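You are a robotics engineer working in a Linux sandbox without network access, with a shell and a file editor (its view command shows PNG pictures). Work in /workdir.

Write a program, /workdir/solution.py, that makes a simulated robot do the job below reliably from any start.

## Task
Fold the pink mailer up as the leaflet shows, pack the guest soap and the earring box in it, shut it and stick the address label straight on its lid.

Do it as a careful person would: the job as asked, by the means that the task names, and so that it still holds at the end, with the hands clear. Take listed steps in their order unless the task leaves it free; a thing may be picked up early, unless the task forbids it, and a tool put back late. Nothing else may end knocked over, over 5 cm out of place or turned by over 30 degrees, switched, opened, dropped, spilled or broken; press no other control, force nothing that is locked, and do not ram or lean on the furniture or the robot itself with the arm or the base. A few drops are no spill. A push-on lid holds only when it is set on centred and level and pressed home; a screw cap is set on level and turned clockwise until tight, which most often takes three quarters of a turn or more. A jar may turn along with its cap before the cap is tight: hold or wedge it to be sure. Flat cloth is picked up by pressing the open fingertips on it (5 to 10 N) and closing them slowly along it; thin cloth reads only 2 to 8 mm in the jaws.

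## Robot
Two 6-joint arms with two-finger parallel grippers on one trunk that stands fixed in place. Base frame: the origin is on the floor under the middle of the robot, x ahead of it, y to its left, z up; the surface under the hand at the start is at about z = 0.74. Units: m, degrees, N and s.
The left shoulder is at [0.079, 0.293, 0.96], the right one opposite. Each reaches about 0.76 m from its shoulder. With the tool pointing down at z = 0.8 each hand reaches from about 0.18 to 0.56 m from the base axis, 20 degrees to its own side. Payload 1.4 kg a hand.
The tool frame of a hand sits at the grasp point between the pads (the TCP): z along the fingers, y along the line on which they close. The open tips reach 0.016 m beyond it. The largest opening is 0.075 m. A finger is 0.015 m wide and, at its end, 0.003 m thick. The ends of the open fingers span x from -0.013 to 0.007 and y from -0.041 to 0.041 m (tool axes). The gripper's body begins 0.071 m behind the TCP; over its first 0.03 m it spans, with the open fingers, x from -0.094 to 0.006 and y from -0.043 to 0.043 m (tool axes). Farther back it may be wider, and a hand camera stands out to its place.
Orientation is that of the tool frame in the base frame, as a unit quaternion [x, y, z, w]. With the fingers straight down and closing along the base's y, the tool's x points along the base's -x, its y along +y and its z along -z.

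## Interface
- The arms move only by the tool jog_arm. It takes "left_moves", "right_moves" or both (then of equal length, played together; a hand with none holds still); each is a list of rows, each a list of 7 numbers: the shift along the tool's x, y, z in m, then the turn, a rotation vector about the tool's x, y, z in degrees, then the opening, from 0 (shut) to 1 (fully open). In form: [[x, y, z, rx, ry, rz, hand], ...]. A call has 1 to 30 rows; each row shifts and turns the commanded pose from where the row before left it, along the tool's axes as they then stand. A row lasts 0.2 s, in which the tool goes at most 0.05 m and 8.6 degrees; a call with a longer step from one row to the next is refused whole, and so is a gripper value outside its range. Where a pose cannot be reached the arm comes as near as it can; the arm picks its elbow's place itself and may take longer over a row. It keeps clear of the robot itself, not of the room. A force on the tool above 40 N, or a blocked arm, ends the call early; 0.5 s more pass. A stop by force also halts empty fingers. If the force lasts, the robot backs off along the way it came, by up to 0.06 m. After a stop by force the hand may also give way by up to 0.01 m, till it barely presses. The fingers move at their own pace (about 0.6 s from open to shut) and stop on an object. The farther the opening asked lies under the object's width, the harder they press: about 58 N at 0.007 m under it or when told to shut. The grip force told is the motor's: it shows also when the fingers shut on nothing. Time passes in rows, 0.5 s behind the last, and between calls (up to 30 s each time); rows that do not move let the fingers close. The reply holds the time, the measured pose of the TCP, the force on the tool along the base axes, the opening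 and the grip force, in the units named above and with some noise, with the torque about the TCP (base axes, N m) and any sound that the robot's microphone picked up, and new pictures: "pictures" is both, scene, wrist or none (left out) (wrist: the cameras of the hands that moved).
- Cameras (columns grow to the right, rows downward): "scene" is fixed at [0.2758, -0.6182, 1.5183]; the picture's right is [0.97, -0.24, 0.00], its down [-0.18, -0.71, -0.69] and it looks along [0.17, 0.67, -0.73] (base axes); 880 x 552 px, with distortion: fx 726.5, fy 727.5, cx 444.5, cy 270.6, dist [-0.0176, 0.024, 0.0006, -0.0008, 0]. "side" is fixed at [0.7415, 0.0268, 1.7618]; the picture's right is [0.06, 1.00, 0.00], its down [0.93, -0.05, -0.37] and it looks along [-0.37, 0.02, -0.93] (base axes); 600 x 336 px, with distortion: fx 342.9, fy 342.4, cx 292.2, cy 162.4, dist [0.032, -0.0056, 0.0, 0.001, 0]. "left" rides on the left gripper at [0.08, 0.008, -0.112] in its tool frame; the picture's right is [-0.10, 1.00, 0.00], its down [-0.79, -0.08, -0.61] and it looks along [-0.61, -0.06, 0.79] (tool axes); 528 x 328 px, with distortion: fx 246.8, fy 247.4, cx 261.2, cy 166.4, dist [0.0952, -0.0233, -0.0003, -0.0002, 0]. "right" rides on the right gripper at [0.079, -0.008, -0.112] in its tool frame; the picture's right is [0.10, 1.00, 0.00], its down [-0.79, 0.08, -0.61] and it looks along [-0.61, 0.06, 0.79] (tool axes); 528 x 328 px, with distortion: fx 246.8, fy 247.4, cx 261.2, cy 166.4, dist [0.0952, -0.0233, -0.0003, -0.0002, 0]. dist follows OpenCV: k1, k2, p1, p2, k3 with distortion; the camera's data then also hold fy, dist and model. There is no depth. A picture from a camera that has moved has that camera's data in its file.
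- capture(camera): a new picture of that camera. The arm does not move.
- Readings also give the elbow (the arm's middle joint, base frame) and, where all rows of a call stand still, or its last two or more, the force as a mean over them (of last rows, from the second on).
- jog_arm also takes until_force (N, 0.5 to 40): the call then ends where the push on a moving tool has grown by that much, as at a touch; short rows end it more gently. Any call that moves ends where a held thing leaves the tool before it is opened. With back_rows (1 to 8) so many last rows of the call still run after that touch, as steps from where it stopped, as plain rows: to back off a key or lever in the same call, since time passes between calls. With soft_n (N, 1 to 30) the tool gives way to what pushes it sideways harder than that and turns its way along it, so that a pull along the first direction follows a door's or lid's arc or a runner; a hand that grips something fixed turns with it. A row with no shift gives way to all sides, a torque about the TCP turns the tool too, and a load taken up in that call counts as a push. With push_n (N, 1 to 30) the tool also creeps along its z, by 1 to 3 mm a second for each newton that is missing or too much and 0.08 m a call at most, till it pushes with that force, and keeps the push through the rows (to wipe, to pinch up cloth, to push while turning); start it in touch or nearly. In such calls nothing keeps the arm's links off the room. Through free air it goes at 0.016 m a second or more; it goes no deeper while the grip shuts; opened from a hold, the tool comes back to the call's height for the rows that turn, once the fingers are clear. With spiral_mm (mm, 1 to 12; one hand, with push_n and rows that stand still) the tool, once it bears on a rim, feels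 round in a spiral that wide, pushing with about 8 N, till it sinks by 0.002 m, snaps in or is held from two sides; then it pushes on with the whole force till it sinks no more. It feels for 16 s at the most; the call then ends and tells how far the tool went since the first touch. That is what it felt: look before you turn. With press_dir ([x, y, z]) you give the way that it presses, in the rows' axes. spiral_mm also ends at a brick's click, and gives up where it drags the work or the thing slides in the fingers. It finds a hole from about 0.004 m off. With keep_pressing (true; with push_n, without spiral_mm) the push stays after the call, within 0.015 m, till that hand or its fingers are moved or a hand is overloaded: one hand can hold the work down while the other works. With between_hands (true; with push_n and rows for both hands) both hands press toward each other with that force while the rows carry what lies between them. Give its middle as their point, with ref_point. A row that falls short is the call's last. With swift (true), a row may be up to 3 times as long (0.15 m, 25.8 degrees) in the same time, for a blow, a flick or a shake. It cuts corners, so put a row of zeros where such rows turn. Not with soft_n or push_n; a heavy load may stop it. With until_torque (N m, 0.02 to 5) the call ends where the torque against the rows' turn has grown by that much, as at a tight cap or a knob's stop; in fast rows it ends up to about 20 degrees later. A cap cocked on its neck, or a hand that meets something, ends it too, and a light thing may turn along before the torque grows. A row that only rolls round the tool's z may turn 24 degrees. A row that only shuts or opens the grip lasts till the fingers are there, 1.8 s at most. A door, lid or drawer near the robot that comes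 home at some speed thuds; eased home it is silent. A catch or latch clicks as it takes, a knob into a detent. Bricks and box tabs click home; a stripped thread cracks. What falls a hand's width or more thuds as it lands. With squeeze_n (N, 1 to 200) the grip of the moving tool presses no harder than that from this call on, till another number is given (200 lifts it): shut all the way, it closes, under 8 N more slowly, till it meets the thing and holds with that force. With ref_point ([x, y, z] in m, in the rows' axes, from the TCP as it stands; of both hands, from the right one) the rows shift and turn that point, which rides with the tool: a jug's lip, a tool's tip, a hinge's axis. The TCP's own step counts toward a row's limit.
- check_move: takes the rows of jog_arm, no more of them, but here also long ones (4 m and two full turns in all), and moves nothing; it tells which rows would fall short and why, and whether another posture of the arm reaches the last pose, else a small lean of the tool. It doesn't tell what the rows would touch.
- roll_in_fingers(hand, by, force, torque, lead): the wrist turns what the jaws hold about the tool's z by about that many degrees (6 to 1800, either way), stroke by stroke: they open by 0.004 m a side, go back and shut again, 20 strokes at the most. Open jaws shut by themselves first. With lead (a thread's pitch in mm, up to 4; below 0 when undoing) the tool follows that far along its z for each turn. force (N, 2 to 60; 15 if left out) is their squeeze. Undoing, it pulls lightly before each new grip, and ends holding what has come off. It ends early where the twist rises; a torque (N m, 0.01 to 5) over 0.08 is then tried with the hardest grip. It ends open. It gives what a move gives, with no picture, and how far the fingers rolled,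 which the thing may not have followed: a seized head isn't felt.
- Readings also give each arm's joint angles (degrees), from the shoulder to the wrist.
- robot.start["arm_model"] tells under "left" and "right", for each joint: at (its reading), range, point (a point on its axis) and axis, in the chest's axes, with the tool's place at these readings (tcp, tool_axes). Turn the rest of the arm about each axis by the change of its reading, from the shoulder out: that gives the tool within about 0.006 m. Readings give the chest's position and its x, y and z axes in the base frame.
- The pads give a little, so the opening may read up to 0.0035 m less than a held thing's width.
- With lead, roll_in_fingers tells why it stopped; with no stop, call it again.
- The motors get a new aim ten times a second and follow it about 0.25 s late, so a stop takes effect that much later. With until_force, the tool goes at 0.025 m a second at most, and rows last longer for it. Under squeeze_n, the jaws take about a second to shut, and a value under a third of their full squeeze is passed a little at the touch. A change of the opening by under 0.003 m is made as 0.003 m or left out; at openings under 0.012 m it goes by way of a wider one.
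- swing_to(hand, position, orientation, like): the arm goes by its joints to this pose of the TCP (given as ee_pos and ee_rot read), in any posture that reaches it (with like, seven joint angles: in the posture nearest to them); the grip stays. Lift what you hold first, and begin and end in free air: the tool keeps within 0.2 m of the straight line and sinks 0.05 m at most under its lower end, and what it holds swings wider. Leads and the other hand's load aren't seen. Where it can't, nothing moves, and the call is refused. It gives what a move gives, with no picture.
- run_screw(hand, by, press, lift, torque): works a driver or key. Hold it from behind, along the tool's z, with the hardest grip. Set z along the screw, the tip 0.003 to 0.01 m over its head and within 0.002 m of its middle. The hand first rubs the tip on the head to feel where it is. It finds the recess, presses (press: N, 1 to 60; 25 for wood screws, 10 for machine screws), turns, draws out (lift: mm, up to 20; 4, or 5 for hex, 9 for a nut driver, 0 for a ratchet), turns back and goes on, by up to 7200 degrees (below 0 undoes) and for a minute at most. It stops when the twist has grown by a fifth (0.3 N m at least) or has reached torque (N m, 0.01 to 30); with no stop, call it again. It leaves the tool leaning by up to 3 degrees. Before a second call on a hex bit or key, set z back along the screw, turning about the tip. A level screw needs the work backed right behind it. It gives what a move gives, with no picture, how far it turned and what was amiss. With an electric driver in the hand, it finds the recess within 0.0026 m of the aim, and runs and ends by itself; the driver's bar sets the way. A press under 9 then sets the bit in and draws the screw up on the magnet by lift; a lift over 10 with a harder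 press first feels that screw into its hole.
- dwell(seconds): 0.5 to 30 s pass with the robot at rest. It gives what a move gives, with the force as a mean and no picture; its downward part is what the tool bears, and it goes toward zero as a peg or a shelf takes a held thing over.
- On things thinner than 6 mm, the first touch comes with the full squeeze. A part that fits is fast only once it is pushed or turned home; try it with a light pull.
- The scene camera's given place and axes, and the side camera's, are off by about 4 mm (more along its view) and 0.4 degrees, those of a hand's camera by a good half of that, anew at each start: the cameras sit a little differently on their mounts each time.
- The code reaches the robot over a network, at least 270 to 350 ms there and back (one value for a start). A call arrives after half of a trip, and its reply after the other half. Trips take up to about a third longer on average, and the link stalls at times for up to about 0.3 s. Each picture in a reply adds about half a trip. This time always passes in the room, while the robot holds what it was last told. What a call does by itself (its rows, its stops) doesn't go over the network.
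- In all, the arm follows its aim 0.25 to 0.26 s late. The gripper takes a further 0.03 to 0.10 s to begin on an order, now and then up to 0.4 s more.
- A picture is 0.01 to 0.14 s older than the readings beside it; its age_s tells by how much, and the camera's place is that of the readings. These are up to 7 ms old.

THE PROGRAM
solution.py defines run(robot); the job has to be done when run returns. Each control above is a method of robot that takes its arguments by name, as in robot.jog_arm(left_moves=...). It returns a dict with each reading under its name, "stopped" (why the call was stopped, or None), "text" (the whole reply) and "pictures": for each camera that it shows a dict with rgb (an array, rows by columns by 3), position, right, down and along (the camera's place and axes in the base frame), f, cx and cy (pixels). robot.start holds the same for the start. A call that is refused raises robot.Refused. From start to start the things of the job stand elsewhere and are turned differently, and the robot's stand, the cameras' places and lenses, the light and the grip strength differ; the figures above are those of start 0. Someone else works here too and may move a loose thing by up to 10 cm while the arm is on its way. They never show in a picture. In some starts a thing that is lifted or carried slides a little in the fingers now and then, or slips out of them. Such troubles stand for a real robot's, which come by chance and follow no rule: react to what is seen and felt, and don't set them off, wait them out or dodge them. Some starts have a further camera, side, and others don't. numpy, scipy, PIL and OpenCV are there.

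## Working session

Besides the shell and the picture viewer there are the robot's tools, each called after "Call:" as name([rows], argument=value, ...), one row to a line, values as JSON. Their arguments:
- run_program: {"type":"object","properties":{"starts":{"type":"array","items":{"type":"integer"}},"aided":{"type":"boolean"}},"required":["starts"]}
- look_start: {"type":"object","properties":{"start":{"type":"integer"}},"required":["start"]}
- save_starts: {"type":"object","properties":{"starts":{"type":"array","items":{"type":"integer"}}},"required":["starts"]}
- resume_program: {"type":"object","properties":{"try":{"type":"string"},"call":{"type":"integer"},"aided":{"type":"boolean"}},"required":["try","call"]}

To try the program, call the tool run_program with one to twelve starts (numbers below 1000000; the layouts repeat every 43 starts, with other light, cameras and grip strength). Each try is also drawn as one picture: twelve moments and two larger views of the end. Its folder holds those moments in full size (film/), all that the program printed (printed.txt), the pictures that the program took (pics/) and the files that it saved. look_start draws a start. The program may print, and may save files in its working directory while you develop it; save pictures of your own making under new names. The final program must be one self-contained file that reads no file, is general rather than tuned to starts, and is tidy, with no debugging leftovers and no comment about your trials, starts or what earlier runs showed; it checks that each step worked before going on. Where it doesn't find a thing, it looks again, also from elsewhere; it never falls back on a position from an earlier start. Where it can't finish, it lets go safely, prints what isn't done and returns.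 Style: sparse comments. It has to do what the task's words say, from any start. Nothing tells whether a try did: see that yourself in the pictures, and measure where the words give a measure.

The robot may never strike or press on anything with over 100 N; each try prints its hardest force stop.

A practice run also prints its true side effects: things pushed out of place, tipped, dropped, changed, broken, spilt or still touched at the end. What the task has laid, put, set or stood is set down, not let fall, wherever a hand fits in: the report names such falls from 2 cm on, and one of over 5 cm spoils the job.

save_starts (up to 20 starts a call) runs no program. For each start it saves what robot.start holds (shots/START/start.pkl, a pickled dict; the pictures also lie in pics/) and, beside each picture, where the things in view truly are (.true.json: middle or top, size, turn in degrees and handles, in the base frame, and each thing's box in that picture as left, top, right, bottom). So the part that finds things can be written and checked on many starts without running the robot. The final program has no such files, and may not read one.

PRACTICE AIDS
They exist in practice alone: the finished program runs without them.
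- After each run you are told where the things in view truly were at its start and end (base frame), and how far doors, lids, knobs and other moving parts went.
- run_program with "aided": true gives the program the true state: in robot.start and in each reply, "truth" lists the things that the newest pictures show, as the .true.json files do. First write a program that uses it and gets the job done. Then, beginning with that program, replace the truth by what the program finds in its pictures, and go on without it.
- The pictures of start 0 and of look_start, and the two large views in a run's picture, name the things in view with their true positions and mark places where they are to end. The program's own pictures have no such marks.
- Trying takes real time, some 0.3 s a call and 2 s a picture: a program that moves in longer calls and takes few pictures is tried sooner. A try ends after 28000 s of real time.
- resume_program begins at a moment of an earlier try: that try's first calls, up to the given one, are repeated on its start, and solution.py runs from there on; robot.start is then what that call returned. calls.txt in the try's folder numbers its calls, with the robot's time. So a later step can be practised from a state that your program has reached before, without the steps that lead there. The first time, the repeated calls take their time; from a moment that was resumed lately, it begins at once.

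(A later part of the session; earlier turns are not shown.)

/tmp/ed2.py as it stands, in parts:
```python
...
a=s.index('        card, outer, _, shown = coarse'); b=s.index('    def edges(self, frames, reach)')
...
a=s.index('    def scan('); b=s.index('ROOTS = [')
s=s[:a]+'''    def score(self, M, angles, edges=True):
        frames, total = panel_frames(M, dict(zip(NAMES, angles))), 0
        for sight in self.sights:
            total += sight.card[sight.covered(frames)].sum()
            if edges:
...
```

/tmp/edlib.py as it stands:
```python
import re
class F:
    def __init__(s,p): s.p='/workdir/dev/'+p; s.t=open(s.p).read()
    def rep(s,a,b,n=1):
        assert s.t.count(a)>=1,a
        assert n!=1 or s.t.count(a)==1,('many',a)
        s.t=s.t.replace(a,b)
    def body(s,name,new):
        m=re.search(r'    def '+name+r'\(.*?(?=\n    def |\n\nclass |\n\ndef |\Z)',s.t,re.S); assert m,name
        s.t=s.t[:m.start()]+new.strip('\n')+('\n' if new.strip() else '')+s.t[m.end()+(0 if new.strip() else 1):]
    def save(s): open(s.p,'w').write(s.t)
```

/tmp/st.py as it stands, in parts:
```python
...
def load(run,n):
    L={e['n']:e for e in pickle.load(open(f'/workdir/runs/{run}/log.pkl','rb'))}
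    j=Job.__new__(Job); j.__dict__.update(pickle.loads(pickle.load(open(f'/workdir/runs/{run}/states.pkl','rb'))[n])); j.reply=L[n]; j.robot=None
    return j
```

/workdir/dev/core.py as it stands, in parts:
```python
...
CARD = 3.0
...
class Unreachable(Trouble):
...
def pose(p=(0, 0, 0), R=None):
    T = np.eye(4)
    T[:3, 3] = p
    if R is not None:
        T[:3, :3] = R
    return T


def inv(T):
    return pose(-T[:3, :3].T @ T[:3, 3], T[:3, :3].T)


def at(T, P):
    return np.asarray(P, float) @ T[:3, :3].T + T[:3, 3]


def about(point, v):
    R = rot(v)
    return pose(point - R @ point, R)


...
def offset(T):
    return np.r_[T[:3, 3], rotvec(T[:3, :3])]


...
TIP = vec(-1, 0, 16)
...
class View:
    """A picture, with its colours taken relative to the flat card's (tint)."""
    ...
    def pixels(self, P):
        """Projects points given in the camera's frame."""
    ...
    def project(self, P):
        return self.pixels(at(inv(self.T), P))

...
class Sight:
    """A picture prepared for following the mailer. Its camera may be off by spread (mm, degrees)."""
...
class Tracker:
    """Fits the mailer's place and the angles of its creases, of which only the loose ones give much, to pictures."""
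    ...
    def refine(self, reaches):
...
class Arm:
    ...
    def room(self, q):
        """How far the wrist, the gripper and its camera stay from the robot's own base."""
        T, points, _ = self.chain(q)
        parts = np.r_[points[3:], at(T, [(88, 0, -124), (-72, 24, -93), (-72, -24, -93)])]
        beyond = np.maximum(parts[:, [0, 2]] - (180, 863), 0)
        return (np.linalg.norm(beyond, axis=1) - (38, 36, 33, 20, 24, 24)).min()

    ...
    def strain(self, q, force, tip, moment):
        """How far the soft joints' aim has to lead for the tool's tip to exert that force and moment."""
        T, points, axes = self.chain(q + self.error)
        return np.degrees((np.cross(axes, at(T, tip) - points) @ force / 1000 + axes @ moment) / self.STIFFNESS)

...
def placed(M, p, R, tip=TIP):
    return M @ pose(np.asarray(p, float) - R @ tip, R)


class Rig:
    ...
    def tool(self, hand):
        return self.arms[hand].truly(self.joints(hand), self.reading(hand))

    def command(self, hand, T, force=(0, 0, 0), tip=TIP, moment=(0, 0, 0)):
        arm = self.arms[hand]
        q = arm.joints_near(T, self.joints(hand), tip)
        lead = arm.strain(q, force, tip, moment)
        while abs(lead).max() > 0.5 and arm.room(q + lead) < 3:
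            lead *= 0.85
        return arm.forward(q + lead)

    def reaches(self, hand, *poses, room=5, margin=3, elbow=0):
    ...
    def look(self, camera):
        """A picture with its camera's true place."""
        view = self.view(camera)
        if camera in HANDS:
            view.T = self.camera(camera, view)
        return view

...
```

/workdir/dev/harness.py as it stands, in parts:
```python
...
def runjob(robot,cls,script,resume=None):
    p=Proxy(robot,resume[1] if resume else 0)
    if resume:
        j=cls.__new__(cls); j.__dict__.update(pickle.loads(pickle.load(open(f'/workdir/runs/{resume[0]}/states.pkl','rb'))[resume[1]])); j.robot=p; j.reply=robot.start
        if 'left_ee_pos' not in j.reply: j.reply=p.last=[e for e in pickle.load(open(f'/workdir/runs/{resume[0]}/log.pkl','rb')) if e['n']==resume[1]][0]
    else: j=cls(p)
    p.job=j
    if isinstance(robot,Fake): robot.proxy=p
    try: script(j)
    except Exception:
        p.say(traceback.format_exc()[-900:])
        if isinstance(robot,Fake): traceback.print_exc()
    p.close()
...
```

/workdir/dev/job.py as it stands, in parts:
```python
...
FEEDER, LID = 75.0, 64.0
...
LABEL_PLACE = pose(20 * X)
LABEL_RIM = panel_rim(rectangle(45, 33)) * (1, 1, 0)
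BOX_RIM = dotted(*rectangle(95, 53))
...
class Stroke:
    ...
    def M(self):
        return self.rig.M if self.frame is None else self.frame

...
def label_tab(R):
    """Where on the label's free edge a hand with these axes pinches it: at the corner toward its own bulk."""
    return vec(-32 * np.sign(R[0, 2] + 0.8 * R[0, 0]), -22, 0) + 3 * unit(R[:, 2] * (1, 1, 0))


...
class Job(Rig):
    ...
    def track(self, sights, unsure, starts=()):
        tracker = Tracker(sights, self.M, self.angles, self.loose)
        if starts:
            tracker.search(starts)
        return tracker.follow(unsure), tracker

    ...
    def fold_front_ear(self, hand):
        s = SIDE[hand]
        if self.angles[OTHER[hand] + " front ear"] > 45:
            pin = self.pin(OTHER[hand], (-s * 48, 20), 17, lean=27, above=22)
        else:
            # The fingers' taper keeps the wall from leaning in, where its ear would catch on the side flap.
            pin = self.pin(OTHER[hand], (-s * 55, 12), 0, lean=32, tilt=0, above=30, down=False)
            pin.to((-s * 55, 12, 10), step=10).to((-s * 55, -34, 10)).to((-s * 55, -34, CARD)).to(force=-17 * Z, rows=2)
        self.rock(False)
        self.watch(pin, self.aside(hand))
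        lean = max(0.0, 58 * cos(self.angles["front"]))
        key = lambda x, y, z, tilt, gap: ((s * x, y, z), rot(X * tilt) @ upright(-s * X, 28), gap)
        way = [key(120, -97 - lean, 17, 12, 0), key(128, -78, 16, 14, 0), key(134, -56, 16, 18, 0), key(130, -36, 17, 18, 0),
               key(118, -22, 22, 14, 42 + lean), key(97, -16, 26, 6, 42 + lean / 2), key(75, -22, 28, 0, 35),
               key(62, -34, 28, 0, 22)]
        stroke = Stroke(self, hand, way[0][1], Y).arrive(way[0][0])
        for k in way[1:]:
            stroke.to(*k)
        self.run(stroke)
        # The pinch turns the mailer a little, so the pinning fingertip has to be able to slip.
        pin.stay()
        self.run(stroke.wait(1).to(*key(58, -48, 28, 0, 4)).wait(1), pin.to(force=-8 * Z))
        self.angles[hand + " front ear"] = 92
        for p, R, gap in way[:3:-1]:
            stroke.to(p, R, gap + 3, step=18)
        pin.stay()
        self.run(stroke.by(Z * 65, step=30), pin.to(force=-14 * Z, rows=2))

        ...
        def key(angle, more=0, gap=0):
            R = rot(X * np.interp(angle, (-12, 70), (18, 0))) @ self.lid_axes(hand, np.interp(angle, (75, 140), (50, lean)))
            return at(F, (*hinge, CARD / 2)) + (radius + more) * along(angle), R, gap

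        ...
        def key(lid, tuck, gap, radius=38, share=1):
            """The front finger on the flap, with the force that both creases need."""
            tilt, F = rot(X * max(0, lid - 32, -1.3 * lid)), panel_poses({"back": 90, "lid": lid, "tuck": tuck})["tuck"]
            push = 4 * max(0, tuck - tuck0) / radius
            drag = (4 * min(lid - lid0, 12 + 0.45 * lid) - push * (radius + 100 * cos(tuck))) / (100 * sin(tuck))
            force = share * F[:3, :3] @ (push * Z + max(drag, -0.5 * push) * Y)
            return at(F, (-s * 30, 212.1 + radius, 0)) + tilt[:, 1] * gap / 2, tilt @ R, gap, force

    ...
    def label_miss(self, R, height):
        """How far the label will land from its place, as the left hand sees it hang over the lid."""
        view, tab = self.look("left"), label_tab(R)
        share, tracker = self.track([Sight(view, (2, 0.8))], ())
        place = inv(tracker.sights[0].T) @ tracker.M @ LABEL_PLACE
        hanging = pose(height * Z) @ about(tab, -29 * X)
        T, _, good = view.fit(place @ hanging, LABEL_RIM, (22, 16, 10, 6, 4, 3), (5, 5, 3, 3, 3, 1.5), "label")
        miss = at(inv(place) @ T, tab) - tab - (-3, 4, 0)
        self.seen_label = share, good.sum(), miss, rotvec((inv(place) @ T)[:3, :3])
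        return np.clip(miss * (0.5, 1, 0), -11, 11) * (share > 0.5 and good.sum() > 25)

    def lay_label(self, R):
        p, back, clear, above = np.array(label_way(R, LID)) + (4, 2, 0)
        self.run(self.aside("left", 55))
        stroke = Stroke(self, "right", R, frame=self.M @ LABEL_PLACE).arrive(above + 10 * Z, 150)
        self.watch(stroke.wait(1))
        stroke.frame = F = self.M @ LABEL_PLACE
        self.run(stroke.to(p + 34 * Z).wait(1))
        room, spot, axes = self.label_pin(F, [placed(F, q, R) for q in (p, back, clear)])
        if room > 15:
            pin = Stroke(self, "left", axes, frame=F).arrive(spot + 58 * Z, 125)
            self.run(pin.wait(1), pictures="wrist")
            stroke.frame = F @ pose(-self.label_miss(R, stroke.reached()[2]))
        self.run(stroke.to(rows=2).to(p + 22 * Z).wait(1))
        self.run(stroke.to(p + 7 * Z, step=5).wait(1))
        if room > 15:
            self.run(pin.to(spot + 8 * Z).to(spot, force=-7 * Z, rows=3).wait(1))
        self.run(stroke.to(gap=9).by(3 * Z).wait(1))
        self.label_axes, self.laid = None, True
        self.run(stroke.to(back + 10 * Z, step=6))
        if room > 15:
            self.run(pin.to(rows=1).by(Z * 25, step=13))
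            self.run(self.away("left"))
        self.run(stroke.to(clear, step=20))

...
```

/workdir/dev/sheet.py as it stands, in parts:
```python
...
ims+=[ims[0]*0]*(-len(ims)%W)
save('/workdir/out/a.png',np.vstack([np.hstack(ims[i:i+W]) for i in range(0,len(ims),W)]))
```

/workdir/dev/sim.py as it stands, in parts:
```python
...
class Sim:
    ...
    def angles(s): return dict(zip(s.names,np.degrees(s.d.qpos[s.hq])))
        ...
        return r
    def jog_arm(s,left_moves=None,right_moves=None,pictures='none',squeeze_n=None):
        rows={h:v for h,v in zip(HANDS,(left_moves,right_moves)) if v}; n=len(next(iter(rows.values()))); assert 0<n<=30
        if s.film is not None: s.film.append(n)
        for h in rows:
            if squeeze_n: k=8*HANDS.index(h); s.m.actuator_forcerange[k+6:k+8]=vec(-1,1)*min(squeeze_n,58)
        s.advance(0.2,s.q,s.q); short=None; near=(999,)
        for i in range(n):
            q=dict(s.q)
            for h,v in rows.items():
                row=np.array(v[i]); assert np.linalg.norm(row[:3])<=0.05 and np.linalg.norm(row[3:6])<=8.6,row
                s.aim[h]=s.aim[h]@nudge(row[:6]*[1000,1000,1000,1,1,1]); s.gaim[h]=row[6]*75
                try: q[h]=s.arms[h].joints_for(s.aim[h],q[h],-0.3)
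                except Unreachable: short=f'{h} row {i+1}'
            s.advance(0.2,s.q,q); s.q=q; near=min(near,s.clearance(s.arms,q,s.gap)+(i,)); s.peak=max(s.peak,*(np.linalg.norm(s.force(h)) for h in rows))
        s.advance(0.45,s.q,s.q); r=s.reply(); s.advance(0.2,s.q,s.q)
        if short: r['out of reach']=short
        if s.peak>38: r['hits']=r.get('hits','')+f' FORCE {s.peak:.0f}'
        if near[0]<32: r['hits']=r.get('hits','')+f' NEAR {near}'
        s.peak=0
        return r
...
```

```bash
cd /workdir; python3 - <<'E'
import sys; sys.path.insert(0,'/tmp')
from edlib import *
c=F('core.py')
c.rep('''        lead = arm.strain(q, force, tip, moment)
''','''        if arm.room(q) < 0:
            raise Unreachable("a hand would meet the robot's base")
        lead = arm.strain(q, force, tip, moment)
''')
c.save()
j=F('job.py')
j.rep('''        way = [key(120, -97 - lean, 17, 12, 0), key(128, -78, 16, 14, 0), key(134, -56, 16, 18, 0), key(130, -36, 17, 18, 0),
               key(118, -22, 22, 14, 42 + lean), key(97, -16, 26, 6, 42 + lean / 2), key(75, -22, 28, 0, 35),
               key(62, -34, 28, 0, 22)]
''','''        first = lambda tilt: key(120, -97 - lean, 17, tilt, 0)
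        tilt = next((tilt for tilt in (12, 8, 4) if self.reaches(hand, placed(self.M, *first(tilt)[:2]), room=9, margin=0)), 1)
        way = [first(tilt), key(128, -78, 16, tilt + 2, 0), key(134, -56, 16, 12 + tilt / 2, 0), key(130, -36, 17, 18, 0),
               key(118, -22, 22, 14, 42 + lean), key(97, -16, 26, 6, 42 + lean / 2), key(75, -22, 28, 0, 35),
               key(62, -34, 28, 0, 22)]
''')
j.save()
E
cat > /tmp/held5.py <<'E'
import sys,pickle,glob; sys.path.insert(0,'/workdir/dev')
from first import *
ims=[]
for d in sorted(sum([glob.glob(f'/workdir/runs/{a}*') for a in sys.argv[1:]],[])):
    S=pickle.load(open(d+'/states.pkl','rb')); L=pickle.load(open(d+'/log.pkl','rb'))
    c=[e for e in L if e['tag'].startswith('lay_label') and 'left_moves' in e['kw']]
    if len(c)<2: continue
    e=c[1]; j=Job.__new__(Job); j.__dict__.update(pickle.loads(S[e['n']])); j.reply=e
    got=[]; of=View.fit
    def fit(v,*a): r=of(v,*a); got.append((v,a[0],*r)); return r
    View.fit=fit
    h=at(inv(j.M)@j.tool('right'),TIP)[2]-j.floor['right']
    r=j.label_miss(j.label_axes,h); View.fit=of
    v,T0,T,_,good=got[-1]; im=v.rgb[...,::-1].copy()
    for u in v.pixels(at(T0,LABEL_RIM[::2,0])): cv2.circle(im,tuple(int(round(a)) for a in u),1,(255,0,0),-1)
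    for u,g in zip(v.pixels(at(T,LABEL_RIM[:,0])),good): cv2.circle(im,tuple(int(round(a)) for a in u),1,(0,255,0) if g else (0,0,255),-1)
    im=im[:230,90:440].copy(); cv2.putText(im,d[-3:],(4,14),0,.5,(0,255,255),1); ims.append(im); print(d[-3:],r,*j.seen_label)
ims+=[ims[0]*0]*3
cv2.imwrite('/workdir/out/a.png',np.vstack([np.hstack(ims[i:i+4]) for i in range(0,len(ims)-3,4)]))
E
OMP_NUM_THREADS=1 python3 /tmp/held5.py 072 | cut -c1-120; python3 dev/show.py 072_start352 'label|watch' | tail -30 | cut -c1-150
```

```text
345 [ 0.9 -0.5  0. ] 0.7567615961946289 46 [ 1.8 -0.5 96.4] [-30.3   3.6  -2.3]
346 [-0.8 -1.4  0. ] 0.7267505749806221 54 [ -1.7  -1.4 100.1] [-30.5  -4.9   1.6]
352 [ 0. -0.  0.] 0.395019294780509 7 [  3.4  -5.8 113.6] [-29.8  -0.7   0.4]
366 [-2.1 -4.2  0. ] 0.7127190992877138 43 [ -4.1  -4.2 103.5] [-30.6   5.4  -1.8]
367 [-4.  1.  0.] 0.7505831064198375 45 [ -8.    1.  103.2] [-29.8  -4.   -0.6]
368 [-1.9 -5.1  0. ] 0.64453183391291 42 [ -3.7  -5.1 101.4] [-29.6  -4.4   0.3]
369 [ 0. -0.  0.] 0.44664607518446076 45 [  2.3 -10.5 105.3] [-30.1   4.4  -2.5]
370 [ 1.6 -5.3  0. ] 0.6376499498769919 48 [  3.2  -5.3 100.3] [-29.   -4.3   0.9]
372 [-0.2 -5.   0. ] 0.5949631101991392 43 [ -0.4  -5.  101.1] [-29.3  -5.5   0.5]
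373 [-3.  -1.5  0. ] 0.5747965262908926 51 [ -6.   -1.5 104.9] [-29.3  -5.8   0.1]
375 [ 0. -0.  0.] 0.47626800124913427 5 [  2.8 -10.9 108.4] [-28.9  -0.   -0.3]
399 [-0.7 -4.3  0. ] 0.5758478603295836 43 [ -1.3  -4.3 103.1] [-28.4  -3.9   0.6]
240 720s watch:259 l[-178 -86 198] F[1 -3 -1] w0 r[89 -28 73] F[2 -3 1] w0 M(-2,18,-0) F=90 L=0 | see 0.95 0.0s [-2  0  1]
243 728s watch:259 l[27 30 142] F[1 3 6] w56 M(-7,21,-1) L=6 RI=85 RT=94 T=115
252 761s watch:259 l[-177 -82 198] F[0 3 1] w0 r[88 -28 74] F[0 0 2] w0 M(-1,17,-0) L=8 RBE=89 T=52 | see 0.97 0.0s [-2  0  1] RT:81/94 RI:99/85
255 770s watch:259 l[27 27 140] F[0 1 6] w56 M(-5,20,-1) L=19 T=115
275 853s watch:259 l[-101 0 52] F[-6 6 7] w0 r[98 4 47] F[5 -7 2] w0 M(4,25,1) soap(-40,12,12,-88,t0) box(27,14,12,-92,t0) L=92 T=93 | see 0.80 0.0s [
276 856s watch:259 l[-101 -5 53] F[-9 -2 4] w0 r[98 11 48] F[3 -7 1] w0 M(9,23,4) soap(-39,9,12,-84,t0) box(27,16,12,-87,t0)  | see 0.68 0.0s [-2 -1  
279 866s take_label:1398 l[-332 102 171] F[2 3 0] w74 r[228 -417 136] F[0 0 0] w0 M(10,15,0) T=88 | find label 0.88 [1 5 0]
280 870s take_label:1409 r[185 -380 72] F[0 0 2] w32 M(10,15,0) 
281 872s take_label:1410 r[212 -400 74] F[-2 3 -3] w32 M(10,15,0) label(243,-422,75,-58,t0) feeder(286,-396,37,-58,t0) 
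282 874s take_label:1413 r[210 -398 80] F[1 2 -4] w20 M(10,15,0) label(243,-422,79,-58,t0) 
283 876s take_label:1415 r[210 -398 84] F[0 3 -1] w0 M(10,15,0) label(244,-423,85,-58,t0) 
284 880s take_label:1416 r[213 -404 89] F[-2 0 2] w0 M(10,15,0) label(242,-435,81,-72,t31) 
285 882s take_label:1418 r[217 -406 97] F[-1 0 -2] w0 M(10,15,0) label(250,-430,92,-56,t9) 
286 885s take_label:1421 r[204 -401 130] F[0 -3 1] w0 M(10,15,0) label(227,-429,108,-65,t58) 
287 888s lay_label:1448 l[-236 78 199] F[-3 -3 -1] w0 M(10,15,0) label(227,-429,109,-65,t58) 
288 892s watch:259 r[-4 -22 129] F[1 -3 2] w0 M(10,15,0) label(30,-7,108,2,t34) 
290 895s lay_label:1452 r[-3 -22 109] F[-1 0 1] w0 M(11,16,1) label(32,-6,89,2,t33) 
291 898s lay_label:1456 l[29 23 130] F[-6 -3 0] w0 M(11,16,1)  | label miss [ 0. -0.  0.] 110.82420478383256 0.395019294780509 7 [  3.6  -6.  113.3] [
292 900s lay_label:1458 r[-4 -22 98] F[1 -1 2] w0 M(11,16,1) label(34,-4,84,4,t26) 
293 902s lay_label:1459 r[-4 -22 83] F[1 -1 1] w0 M(11,16,1) label(35,-1,76,5,t13) 
294 905s lay_label:1461 l[22 23 68] F[4 4 9] w0 M(11,16,1) label(34,-0,76,9,t24) 
295 907s lay_label:1462 r[-5 -21 84] F[0 2 0] w10 M(11,16,1) label(32,1,77,9,t32) 
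296 909s lay_label:1464 r[-28 -43 82] F[-2 4 -2] w10 M(11,16,1) label(32,-1,75,9,t24) 
297 911s lay_label:1466 l[26 24 95] F[-9 -5 -1] w0 M(11,16,1) label(34,-4,62,6,t2) 
298 915s lay_label:1467 l[-333 99 171] F[1 5 1] w75 M(11,16,1) 
299 916s lay_label:1468 r[-37 -52 112] F[-2 3 -3] w10 M(11,16,1) 
301 923s smooth_label:1471 r[216 -282 167] F[4 2 0] w75 M(11,15,-0) 
302 930s smooth_label:1478 l[47 -2 68] F[5 1 0] w0 M(11,15,-0) label(32,-4,62,6,t3) 
303 937s smooth_label:1478 l[-6 2 77] F[0 0 -3] w0 M(11,15,-0) 
304 940s smooth_label:1478 l[26 2 117] F[3 2 -1] w0 M(11,15,-0)  | find label 0.84 [ 1 -2  2] | label fit [12.8 -5.9  7.3] true [12.  -3.9  5.6] | fin
```

View /workdir/out/a.png

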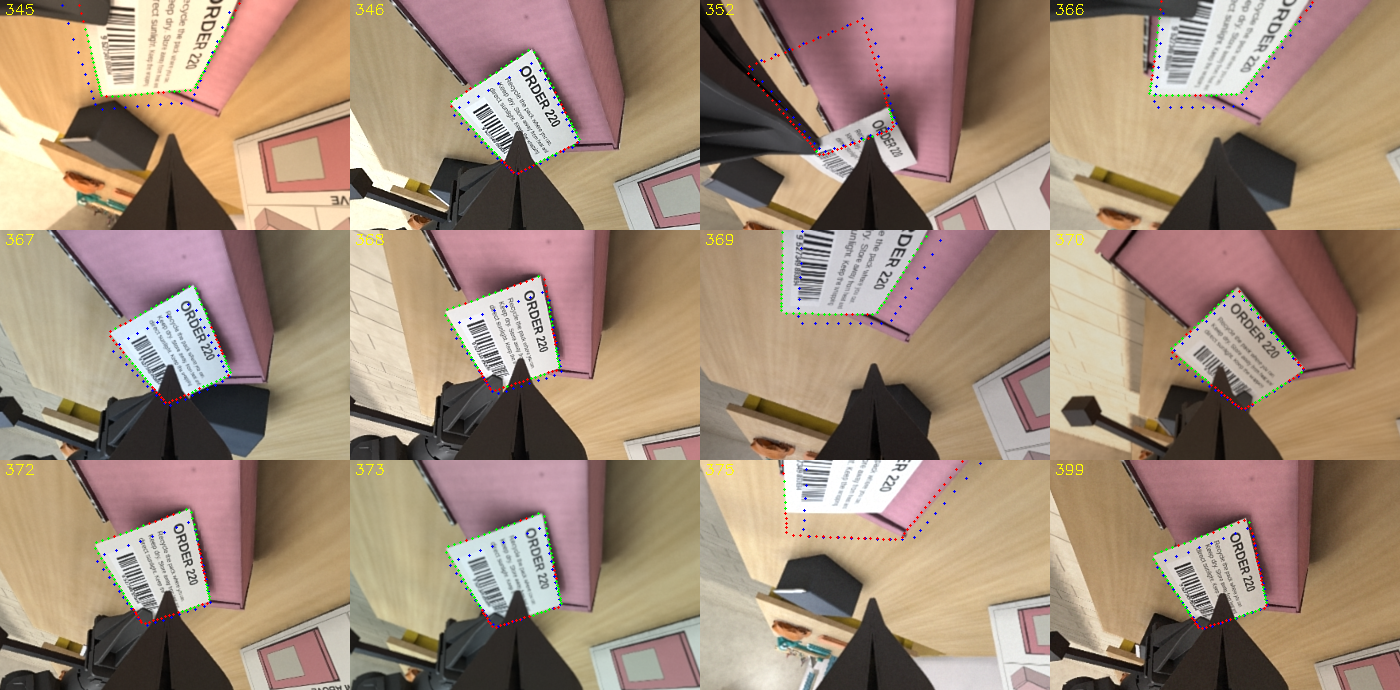

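```bash
cd /workdir; sed -n '/    def refine/,/^def finger_rim/p' dev/core.py; python3 - <<'E'
import sys; sys.path.insert(0,'/tmp')
from edlib import *
j=F('job.py')
j.rep('''        share, tracker = self.track([Sight(view, (2, 0.8))], ())
        place''','''        tracker = Tracker([Sight(view, (2, 0.8))], self.M, self.angles, ())
        tracker.refine((9, 6, 4, 3))
        place''')
j.rep('''        self.seen_label = share, good.sum()''','''        self.seen_label = good.sum()''')
j.rep("(share > 0.5 and good.sum() > 25)","(good.sum() > 25)")
j.save()
E
OMP_NUM_THREADS=1 python3 /tmp/held5.py 072 | cut -c1-120
```

```text
    def refine(self, reaches):
        n = 3 + len(NAMES)
        sigma = np.concatenate([(12, 12, 4), self.leeway] + [sight.spread for sight in self.sights])
        for reach in reaches:
            frames, rows, misses, weights = self.frames(), [], [], []
            points, axes = self.hinges(frames)
            for i, sight in enumerate(self.sights):
                k, Q, g, miss, weight, _ = sight.edges(frames, reach)
                P, G = at(sight.T, Q), g @ sight.T[:3, :3].T
                J = np.zeros((len(k), len(sigma)))
                J[:, :2] = G @ self.M[:3, :2]
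                J[:, 2] = np.radians(np.cross(P - self.M[:3, 3], G)[:, 2])
                J[:, 3:n] = np.radians(np.cross(P, G) @ axes.T - G @ np.cross(axes, points).T) * SWINGS[RIM_PANEL[k]]
                J[:, n + 6 * i:n + 6 * i + 6] = -np.c_[g, np.radians(np.cross(Q, g))]
                noise = np.sqrt(0.5 + 0.6 * (g * g).sum(1) + (reach / 6) ** 2)
                rows.append(J / noise[:, None])
                misses.append(miss / noise)
                weights.append(weight)
            J, miss, weight = map(np.concatenate, (rows, misses, weights))
            gone = np.concatenate([offset(inv(self.M0) @ self.M)[[0, 1, 5]], self.angles - self.expected]
                                  + [offset(inv(sight.view.T) @ sight.T) for sight in self.sights])
            x = np.zeros(len(sigma))
            for width in (4, 3, 2, 1.5, 1.2, 1.2):
                w = weight / (1 + ((miss - J @ x) / width) ** 2) ** 2 / 3
                H = J.T @ (J * w[:, None]) + np.diag(sigma ** -2)
                x = np.linalg.solve(H, J.T @ (w * miss) - gone / sigma ** 2)
            self.M = self.M @ nudge(vec(x[0], x[1], 0, 0, 0, x[2]))
            self.angles += x[3:n]
            self.angles[ROOTS] = np.maximum(self.angles[ROOTS], 0)
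            for sight, shift in zip(self.sights, x[n:].reshape(-1, 6)):
                sight.T = sight.T @ nudge(shift)
        self.seen = np.sqrt(np.diag(np.linalg.inv(H)))[3:n] < 4.5

    def score(self, M, angles, edges=True):
        frames, total = panel_frames(M, dict(zip(NAMES, angles))), 0
        for sight in self.sights:
            total += sight.card[sight.covered(frames)].sum()
            if edges:
                *_, miss, weight, shown = sight.edges(frames, 4)
                total += 1.5 * weight @ np.exp(-miss ** 2 / 12) - 0.6 * shown
        return total

    def search(self, starts):
        """Moves the mailer to where it covers most card."""
        cover = lambda M: self.score(M, self.angles, False)
        self.M = self.M0 = max((climb(cover, M, (64, 32, 16, 8), 0.4) for M in starts), key=cover)

    def rethink(self, name):
        """Takes another angle for a crease if it fits clearly better."""
        h = NAMES.index(name)
        values = np.r_[self.angles[h], trial_angles(name)]
        scores = np.array([self.score(self.M, np.where(np.arange(len(NAMES)) == h, a, self.angles)) for a in values])
        best = (scores - 5 * np.minimum(abs(values - values[0]) / 20, 1)).argmax()
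        self.angles[h] = self.expected[h] = values[best]
        if best:
            self.leeway[h] = 8
        return best > 0

    def follow(self, unsure):
        """Returns the share of the rim in view that is found on an edge."""
        self.refine((22, 14, 8, 5))
        for _ in range(2):
            changed = [self.rethink(name) for name in NAMES if name in unsure]
            self.refine((12, 8, 5, 3) if any(changed) else (3, 3))
            if not any(changed) or len(changed) < 2:
                break
        self.angles = np.where(self.seen & (self.leeway > 2), self.angles, self.expected)
        found = [sight.edges(self.frames(), 4)[3:] for sight in self.sights if sight.near]
        return min((weight @ np.exp(-miss ** 2 / 12) + 15) / (shown + 25) for miss, weight, shown in found)


def finger_rim():
345 [ 0.9 -0.8  0. ] 46 [ 1.8 -0.8 96.5] [-30.4   3.6  -2.2]
346 [-0.  -1.7  0. ] 54 [-0.1 -1.7 99. ] [-30.3  -4.7   1.5]
352 [ 0. -0.  0.] 6 [ 10.7  -0.4 111.9] [-29.    2.5   0.2]
366 [-1.3 -3.   0. ] 42 [ -2.7  -3.  101.4] [-31.    5.   -1.4]
367 [-4.   1.1  0. ] 45 [ -8.    1.1 102.3] [-29.6  -3.8  -0.8]
368 [-1.6 -5.   0. ] 43 [ -3.1  -5.  100.9] [-29.5  -4.3   0.2]
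369 [  1.1 -10.5   0. ] 45 [  2.2 -10.5 105.3] [-30.1   4.4  -2.5]
370 [ 1.6 -5.   0. ] 47 [ 3.3 -5.  99.7] [-28.7  -4.    0.6]
372 [-0.3 -5.1  0. ] 43 [ -0.6  -5.1 101.3] [-29.3  -5.6   0.5]
373 [-2.7 -1.5  0. ] 51 [ -5.3  -1.5 104.3] [-29.2  -5.7  -0.1]
375 [ 0. -0.  0.] 4 [  3.1 -10.4 108. ] [-28.9   0.    0.1]
399 [-0.6 -4.7  0. ] 43 [ -1.1  -4.7 102.8] [-28.3  -3.9   0.3]
```

View /workdir/out/a.png

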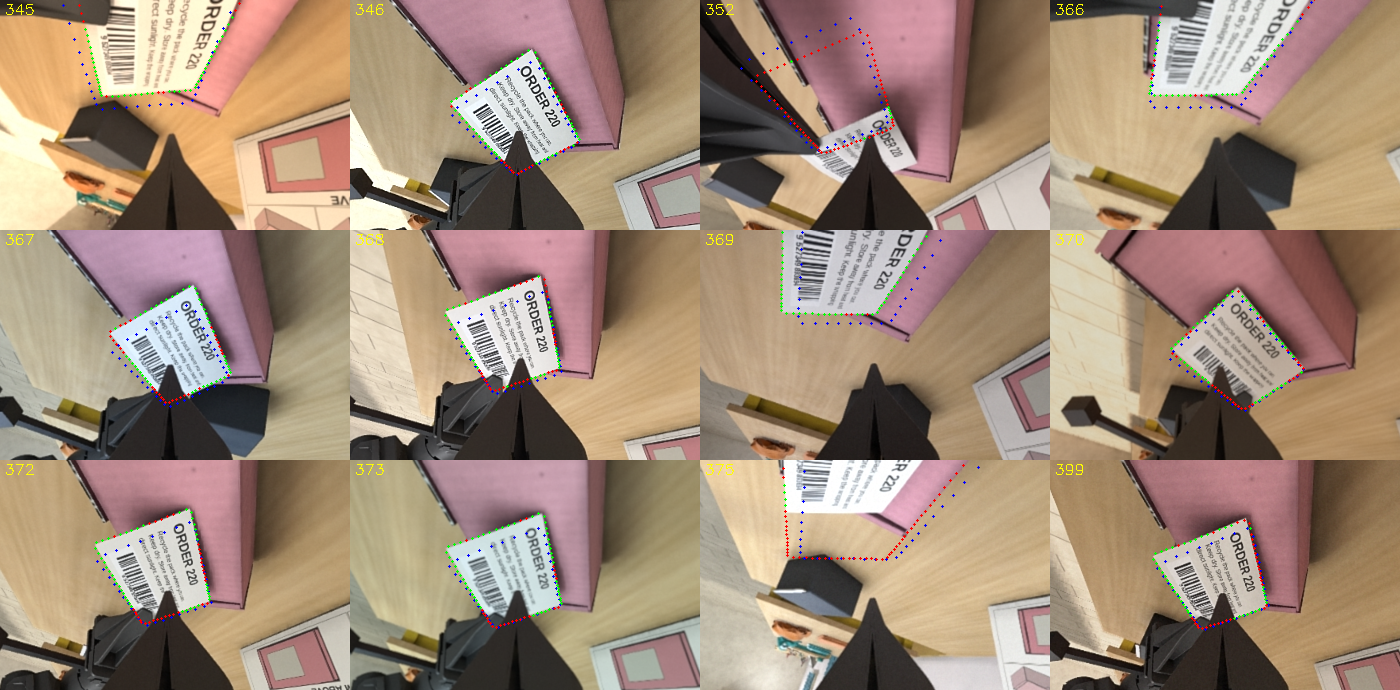

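```bash
cd /workdir; python3 - <<'E'
import sys,pickle,glob; sys.path.insert(0,'/workdir/dev')
from first import *
ims=[]
for r in ('352','375'):
    d='/workdir/runs/072_start'+r
    S=pickle.load(open(d+'/states.pkl','rb')); L=pickle.load(open(d+'/log.pkl','rb'))
    c=[e for e in L if e['tag'].startswith('lay_label') and 'left_moves' in e['kw']]
    e=c[1]; j=Job.__new__(Job); j.__dict__.update(pickle.loads(S[e['n']])); j.reply=e
    v=j.look('left'); im=v.rgb[...,::-1].copy(); print(e['n'],e['tag'],len(e['kw']['left_moves']),e['pictures']['left'].get('age_s'),e['left_joint angles'],e['stopped'], label_tab(j.label_axes), j.angles['lid'])
    print(at(inv(j.M),v.T[:3,3]), j.M[:3,:3].T@v.T[:3,2])
    for u in v.project(at(j.M,BOX_RIM+(0,0,LID-CARD))): cv2.circle(im,tuple(int(round(a)) for a in u),1,(0,255,255),-1)
    for u in v.project(at(j.M@LABEL_PLACE@pose(Z*100)@about(label_tab(j.label_axes),-29*X),LABEL_RIM[:,0])): cv2.circle(im,tuple(int(round(a)) for a in u),1,(255,0,0),-1)
    ims.append(im)
cv2.imwrite('/workdir/out/a.png',np.hstack(ims))
E
```

```text
291 lay_label:1456 10 0.029 [27.0, 64.3, 0.0, 29.4, 69.2, 59.0, -30.4] None [-29.9 -19.9   0. ] 90.2428600458753
[-94.9  76.7 201.3] [ 0.9 -0.3 -0.4]
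230 lay_label:1456 11 0.106 [28.5, 65.2, 0.0, 33.6, 67.1, 54.6, -25.7] None [-31.2 -19.1   0. ] 94.32355598802424
[-89.9  -7.2 177.8] [ 0.9  0.2 -0.3]
```

View /workdir/out/a.png

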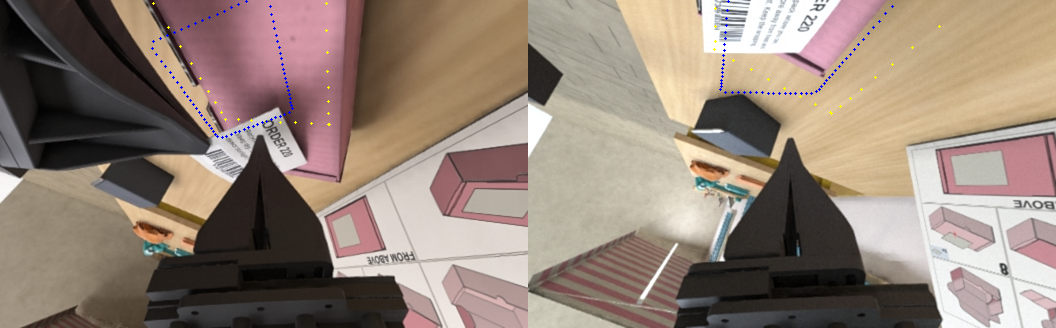

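```bash
cd /workdir; python3 - <<'E'
import sys,pickle,glob; sys.path.insert(0,'/workdir/dev')
from first import *
rows=[]
for r in ('352','375'):
    d='/workdir/runs/072_start'+r; ims=[]
    S=pickle.load(open(d+'/states.pkl','rb')); L=pickle.load(open(d+'/log.pkl','rb'))
    c=[e for e in L if e['tag'].startswith('lay_label') and 'left_moves' in e['kw']]
    j=Job.__new__(Job); j.__dict__.update(pickle.loads(S[c[1]['n']]))
    for e in L:
        if c[1]['n']-1<=e['n']<=c[2]['n']: print(e['n'],e['left_joint angles'],e['left_ee_pos'],e['clock'])
    for e in c[1:4]:
        j.reply=e
        v=j.look('left'); im=v.rgb[...,::-1].copy()
        for u in v.project(at(j.M,BOX_RIM+(0,0,LID-CARD))): cv2.circle(im,tuple(int(round(a)) for a in u),1,(0,255,255),-1)
        ims.append(im)
    rows.append(np.hstack(ims))
    print(np.round(np.array(c[1]['kw']['left_moves'])*(1000,1000,1000,1,1,1,1))); print(j.arms['left'].error)
cv2.imwrite('/workdir/out/a.png',np.vstack(rows))
E
```

```text
290 [0.2, 11.3, 0.0, 97.9, 65.3, 58.4, -88.3] [0.4043, 0.2496, 0.9573] 894.8
291 [27.0, 64.3, 0.0, 29.4, 69.2, 59.0, -30.4] [0.5079, -0.0033, 0.8896] 897.8
292 [27.0, 64.6, 0.0, 29.1, 70.3, 59.0, -30.4] [0.505, -0.002, 0.8877] 899.9
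293 [27.0, 64.6, 0.0, 29.0, 70.3, 59.0, -30.4] [0.5051, -0.002, 0.8877] 901.9
294 [27.0, 64.2, 0.0, 43.4, 57.3, 59.8, -30.5] [0.5051, 0.001, 0.8271] 905.0
[[-19.  26.  17.   0.  -0.  -4.   0.]
 [-23.  21.  22.   0.  -0.  -4.   0.]
 [-26.  16.  26.   0.  -0.  -4.   0.]
 [-27.   9.  30.   1.  -0.  -4.   0.]
 [-27.   2.  33.   1.  -1.  -4.   0.]
 [-26.  -5.  36.   1.  -1.  -4.   0.]
 [-22. -12.  38.   1.  -0.  -4.   0.]
 [  1.   1.   3.   1.   3.  -2.   0.]
 [  0.   0.   0.   0.   0.   0.   0.]
 [  0.   0.   0.   0.   0.   0.   0.]]
[ 0.7  0.   0.6  3.9  2.  -0.2]
229 [1.3, 12.2, 0.0, 97.2, 73.2, 61.3, -89.9] [0.3749, 0.2514, 0.9523] 729.4
230 [28.5, 65.2, 0.0, 33.6, 67.1, 54.6, -25.7] [0.4841, -0.0223, 0.8687] 732.8
231 [28.5, 65.2, 0.0, 33.9, 66.9, 54.6, -25.7] [0.4838, -0.0218, 0.8675] 734.9
232 [28.5, 65.2, 0.0, 33.9, 66.9, 54.6, -25.7] [0.4838, -0.0218, 0.8676] 736.9
233 [28.4, 66.1, 0.0, 44.4, 56.0, 54.4, -25.7] [0.4832, -0.0214, 0.8144] 739.9
[[-19.  28.  14.  -1.  -1.  -4.   0.]
 [-23.  24.  18.  -0.  -1.  -4.   0.]
 [-25.  18.  22.  -0.  -1.  -4.   0.]
 [-27.  13.  26.   0.  -1.  -4.   0.]
 [-27.   7.  30.   1.  -1.  -4.   0.]
 [-26.   0.  33.   1.  -1.  -4.   0.]
 [-24.  -5.  35.   1.  -1.  -4.   0.]
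 [-20. -11.  37.   1.  -1.  -4.   0.]
 [ -1.  -1.  -1.   1.   3.  -2.   0.]
 [  0.  -0.   0.   0.   0.   0.   0.]
 [  0.  -0.  -0.   0.   0.   0.   0.]]
[ 1.1 -1.   0.9 -4.1 -0.7  3.1]
```

View /workdir/out/a.png

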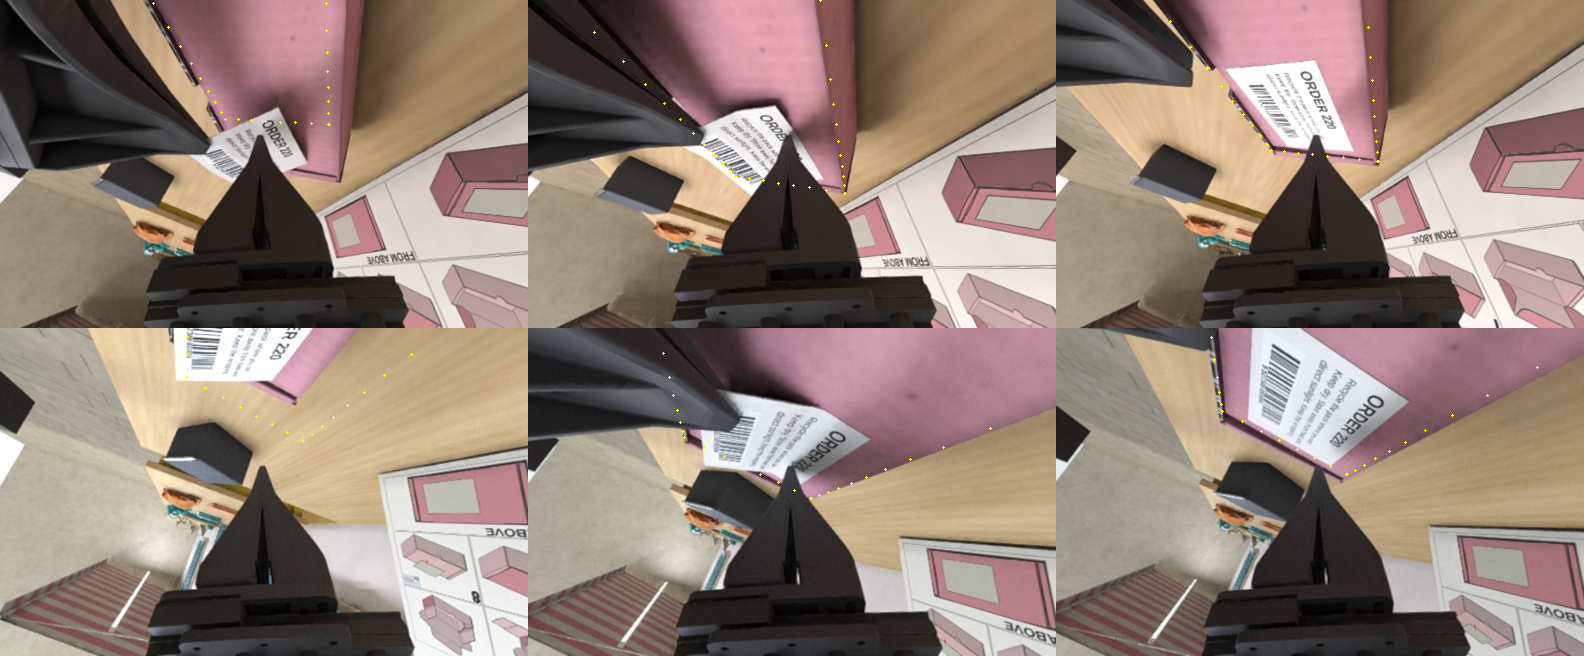

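```bash
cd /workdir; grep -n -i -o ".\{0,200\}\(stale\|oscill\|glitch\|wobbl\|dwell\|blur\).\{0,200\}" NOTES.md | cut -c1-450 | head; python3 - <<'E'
import sys,pickle,glob; sys.path.insert(0,'/workdir/dev')
from first import *
for r in ('352','375','369'):
    d='/workdir/runs/072_start'+r
    L=pickle.load(open(d+'/log.pkl','rb'))
    c=[e for e in L if e['tag'].startswith('lay_label') and 'left_moves' in e['kw']]
    for e in c[1:4]:
        T=pose(1000*np.array(e['left_ee_pos']),Rotation.from_quat(e['left_ee_rot']).as_matrix())
        print(r,e['n'],offset(inv(T)@View(e['pictures']['left']).T),e['clock'],len(e['kw']['left_moves']),e['left_contact_force'],e.get('left_mean force'))
E
```

```text
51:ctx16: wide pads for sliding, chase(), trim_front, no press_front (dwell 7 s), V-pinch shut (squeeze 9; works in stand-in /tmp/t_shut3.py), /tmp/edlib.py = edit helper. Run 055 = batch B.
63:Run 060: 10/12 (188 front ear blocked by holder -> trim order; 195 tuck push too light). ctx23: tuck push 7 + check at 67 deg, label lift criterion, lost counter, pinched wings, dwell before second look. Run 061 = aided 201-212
352 291 [  79.1    7.9 -111.9  -28.5  -31.2   91.7] 897.8 10 [-6.0, 2.7, -0.4] [-3.73, 1.61, 0.38]
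352 294 [  79.     8.2 -112.3  -28.4  -31.3   91.9] 905.0 10 [5.8, -0.8, 8.6] [3.34, -0.85, 7.64]
352 297 [  78.8    7.7 -112.3  -28.5  -31.2   91.8] 911.1 4 [-9.3, 4.1, -0.8] None
375 230 [  79.2    7.6 -112.   -28.4  -31.4   91.7] 732.8 11 [7.6, -3.7, 1.1] [3.0, -1.21, 0.25]
375 233 [  79.3    7.7 -111.8  -28.5  -31.4   91.7] 739.9 10 [1.6, -0.1, 8.8] [0.32, 0.82, 9.65]
375 236 [  78.9    7.8 -112.   -28.5  -31.4   91.8] 745.9 4 [0.0, -0.4, -2.2] None
369 224 [  79.1    7.7 -112.   -28.4  -31.4   91.8] 694.7 11 [-7.6, 4.5, -1.0] [-4.11, 2.28, 0.04]
369 227 [  79.4    7.9 -111.9  -28.5  -31.5   91.9] 701.6 10 [-1.8, 1.1, 9.2] [-2.38, 1.62, 8.91]
369 230 [  79.2    7.9 -111.6  -28.4  -31.5   91.9] 707.5 4 [-6.4, 3.0, -1.5] None
```

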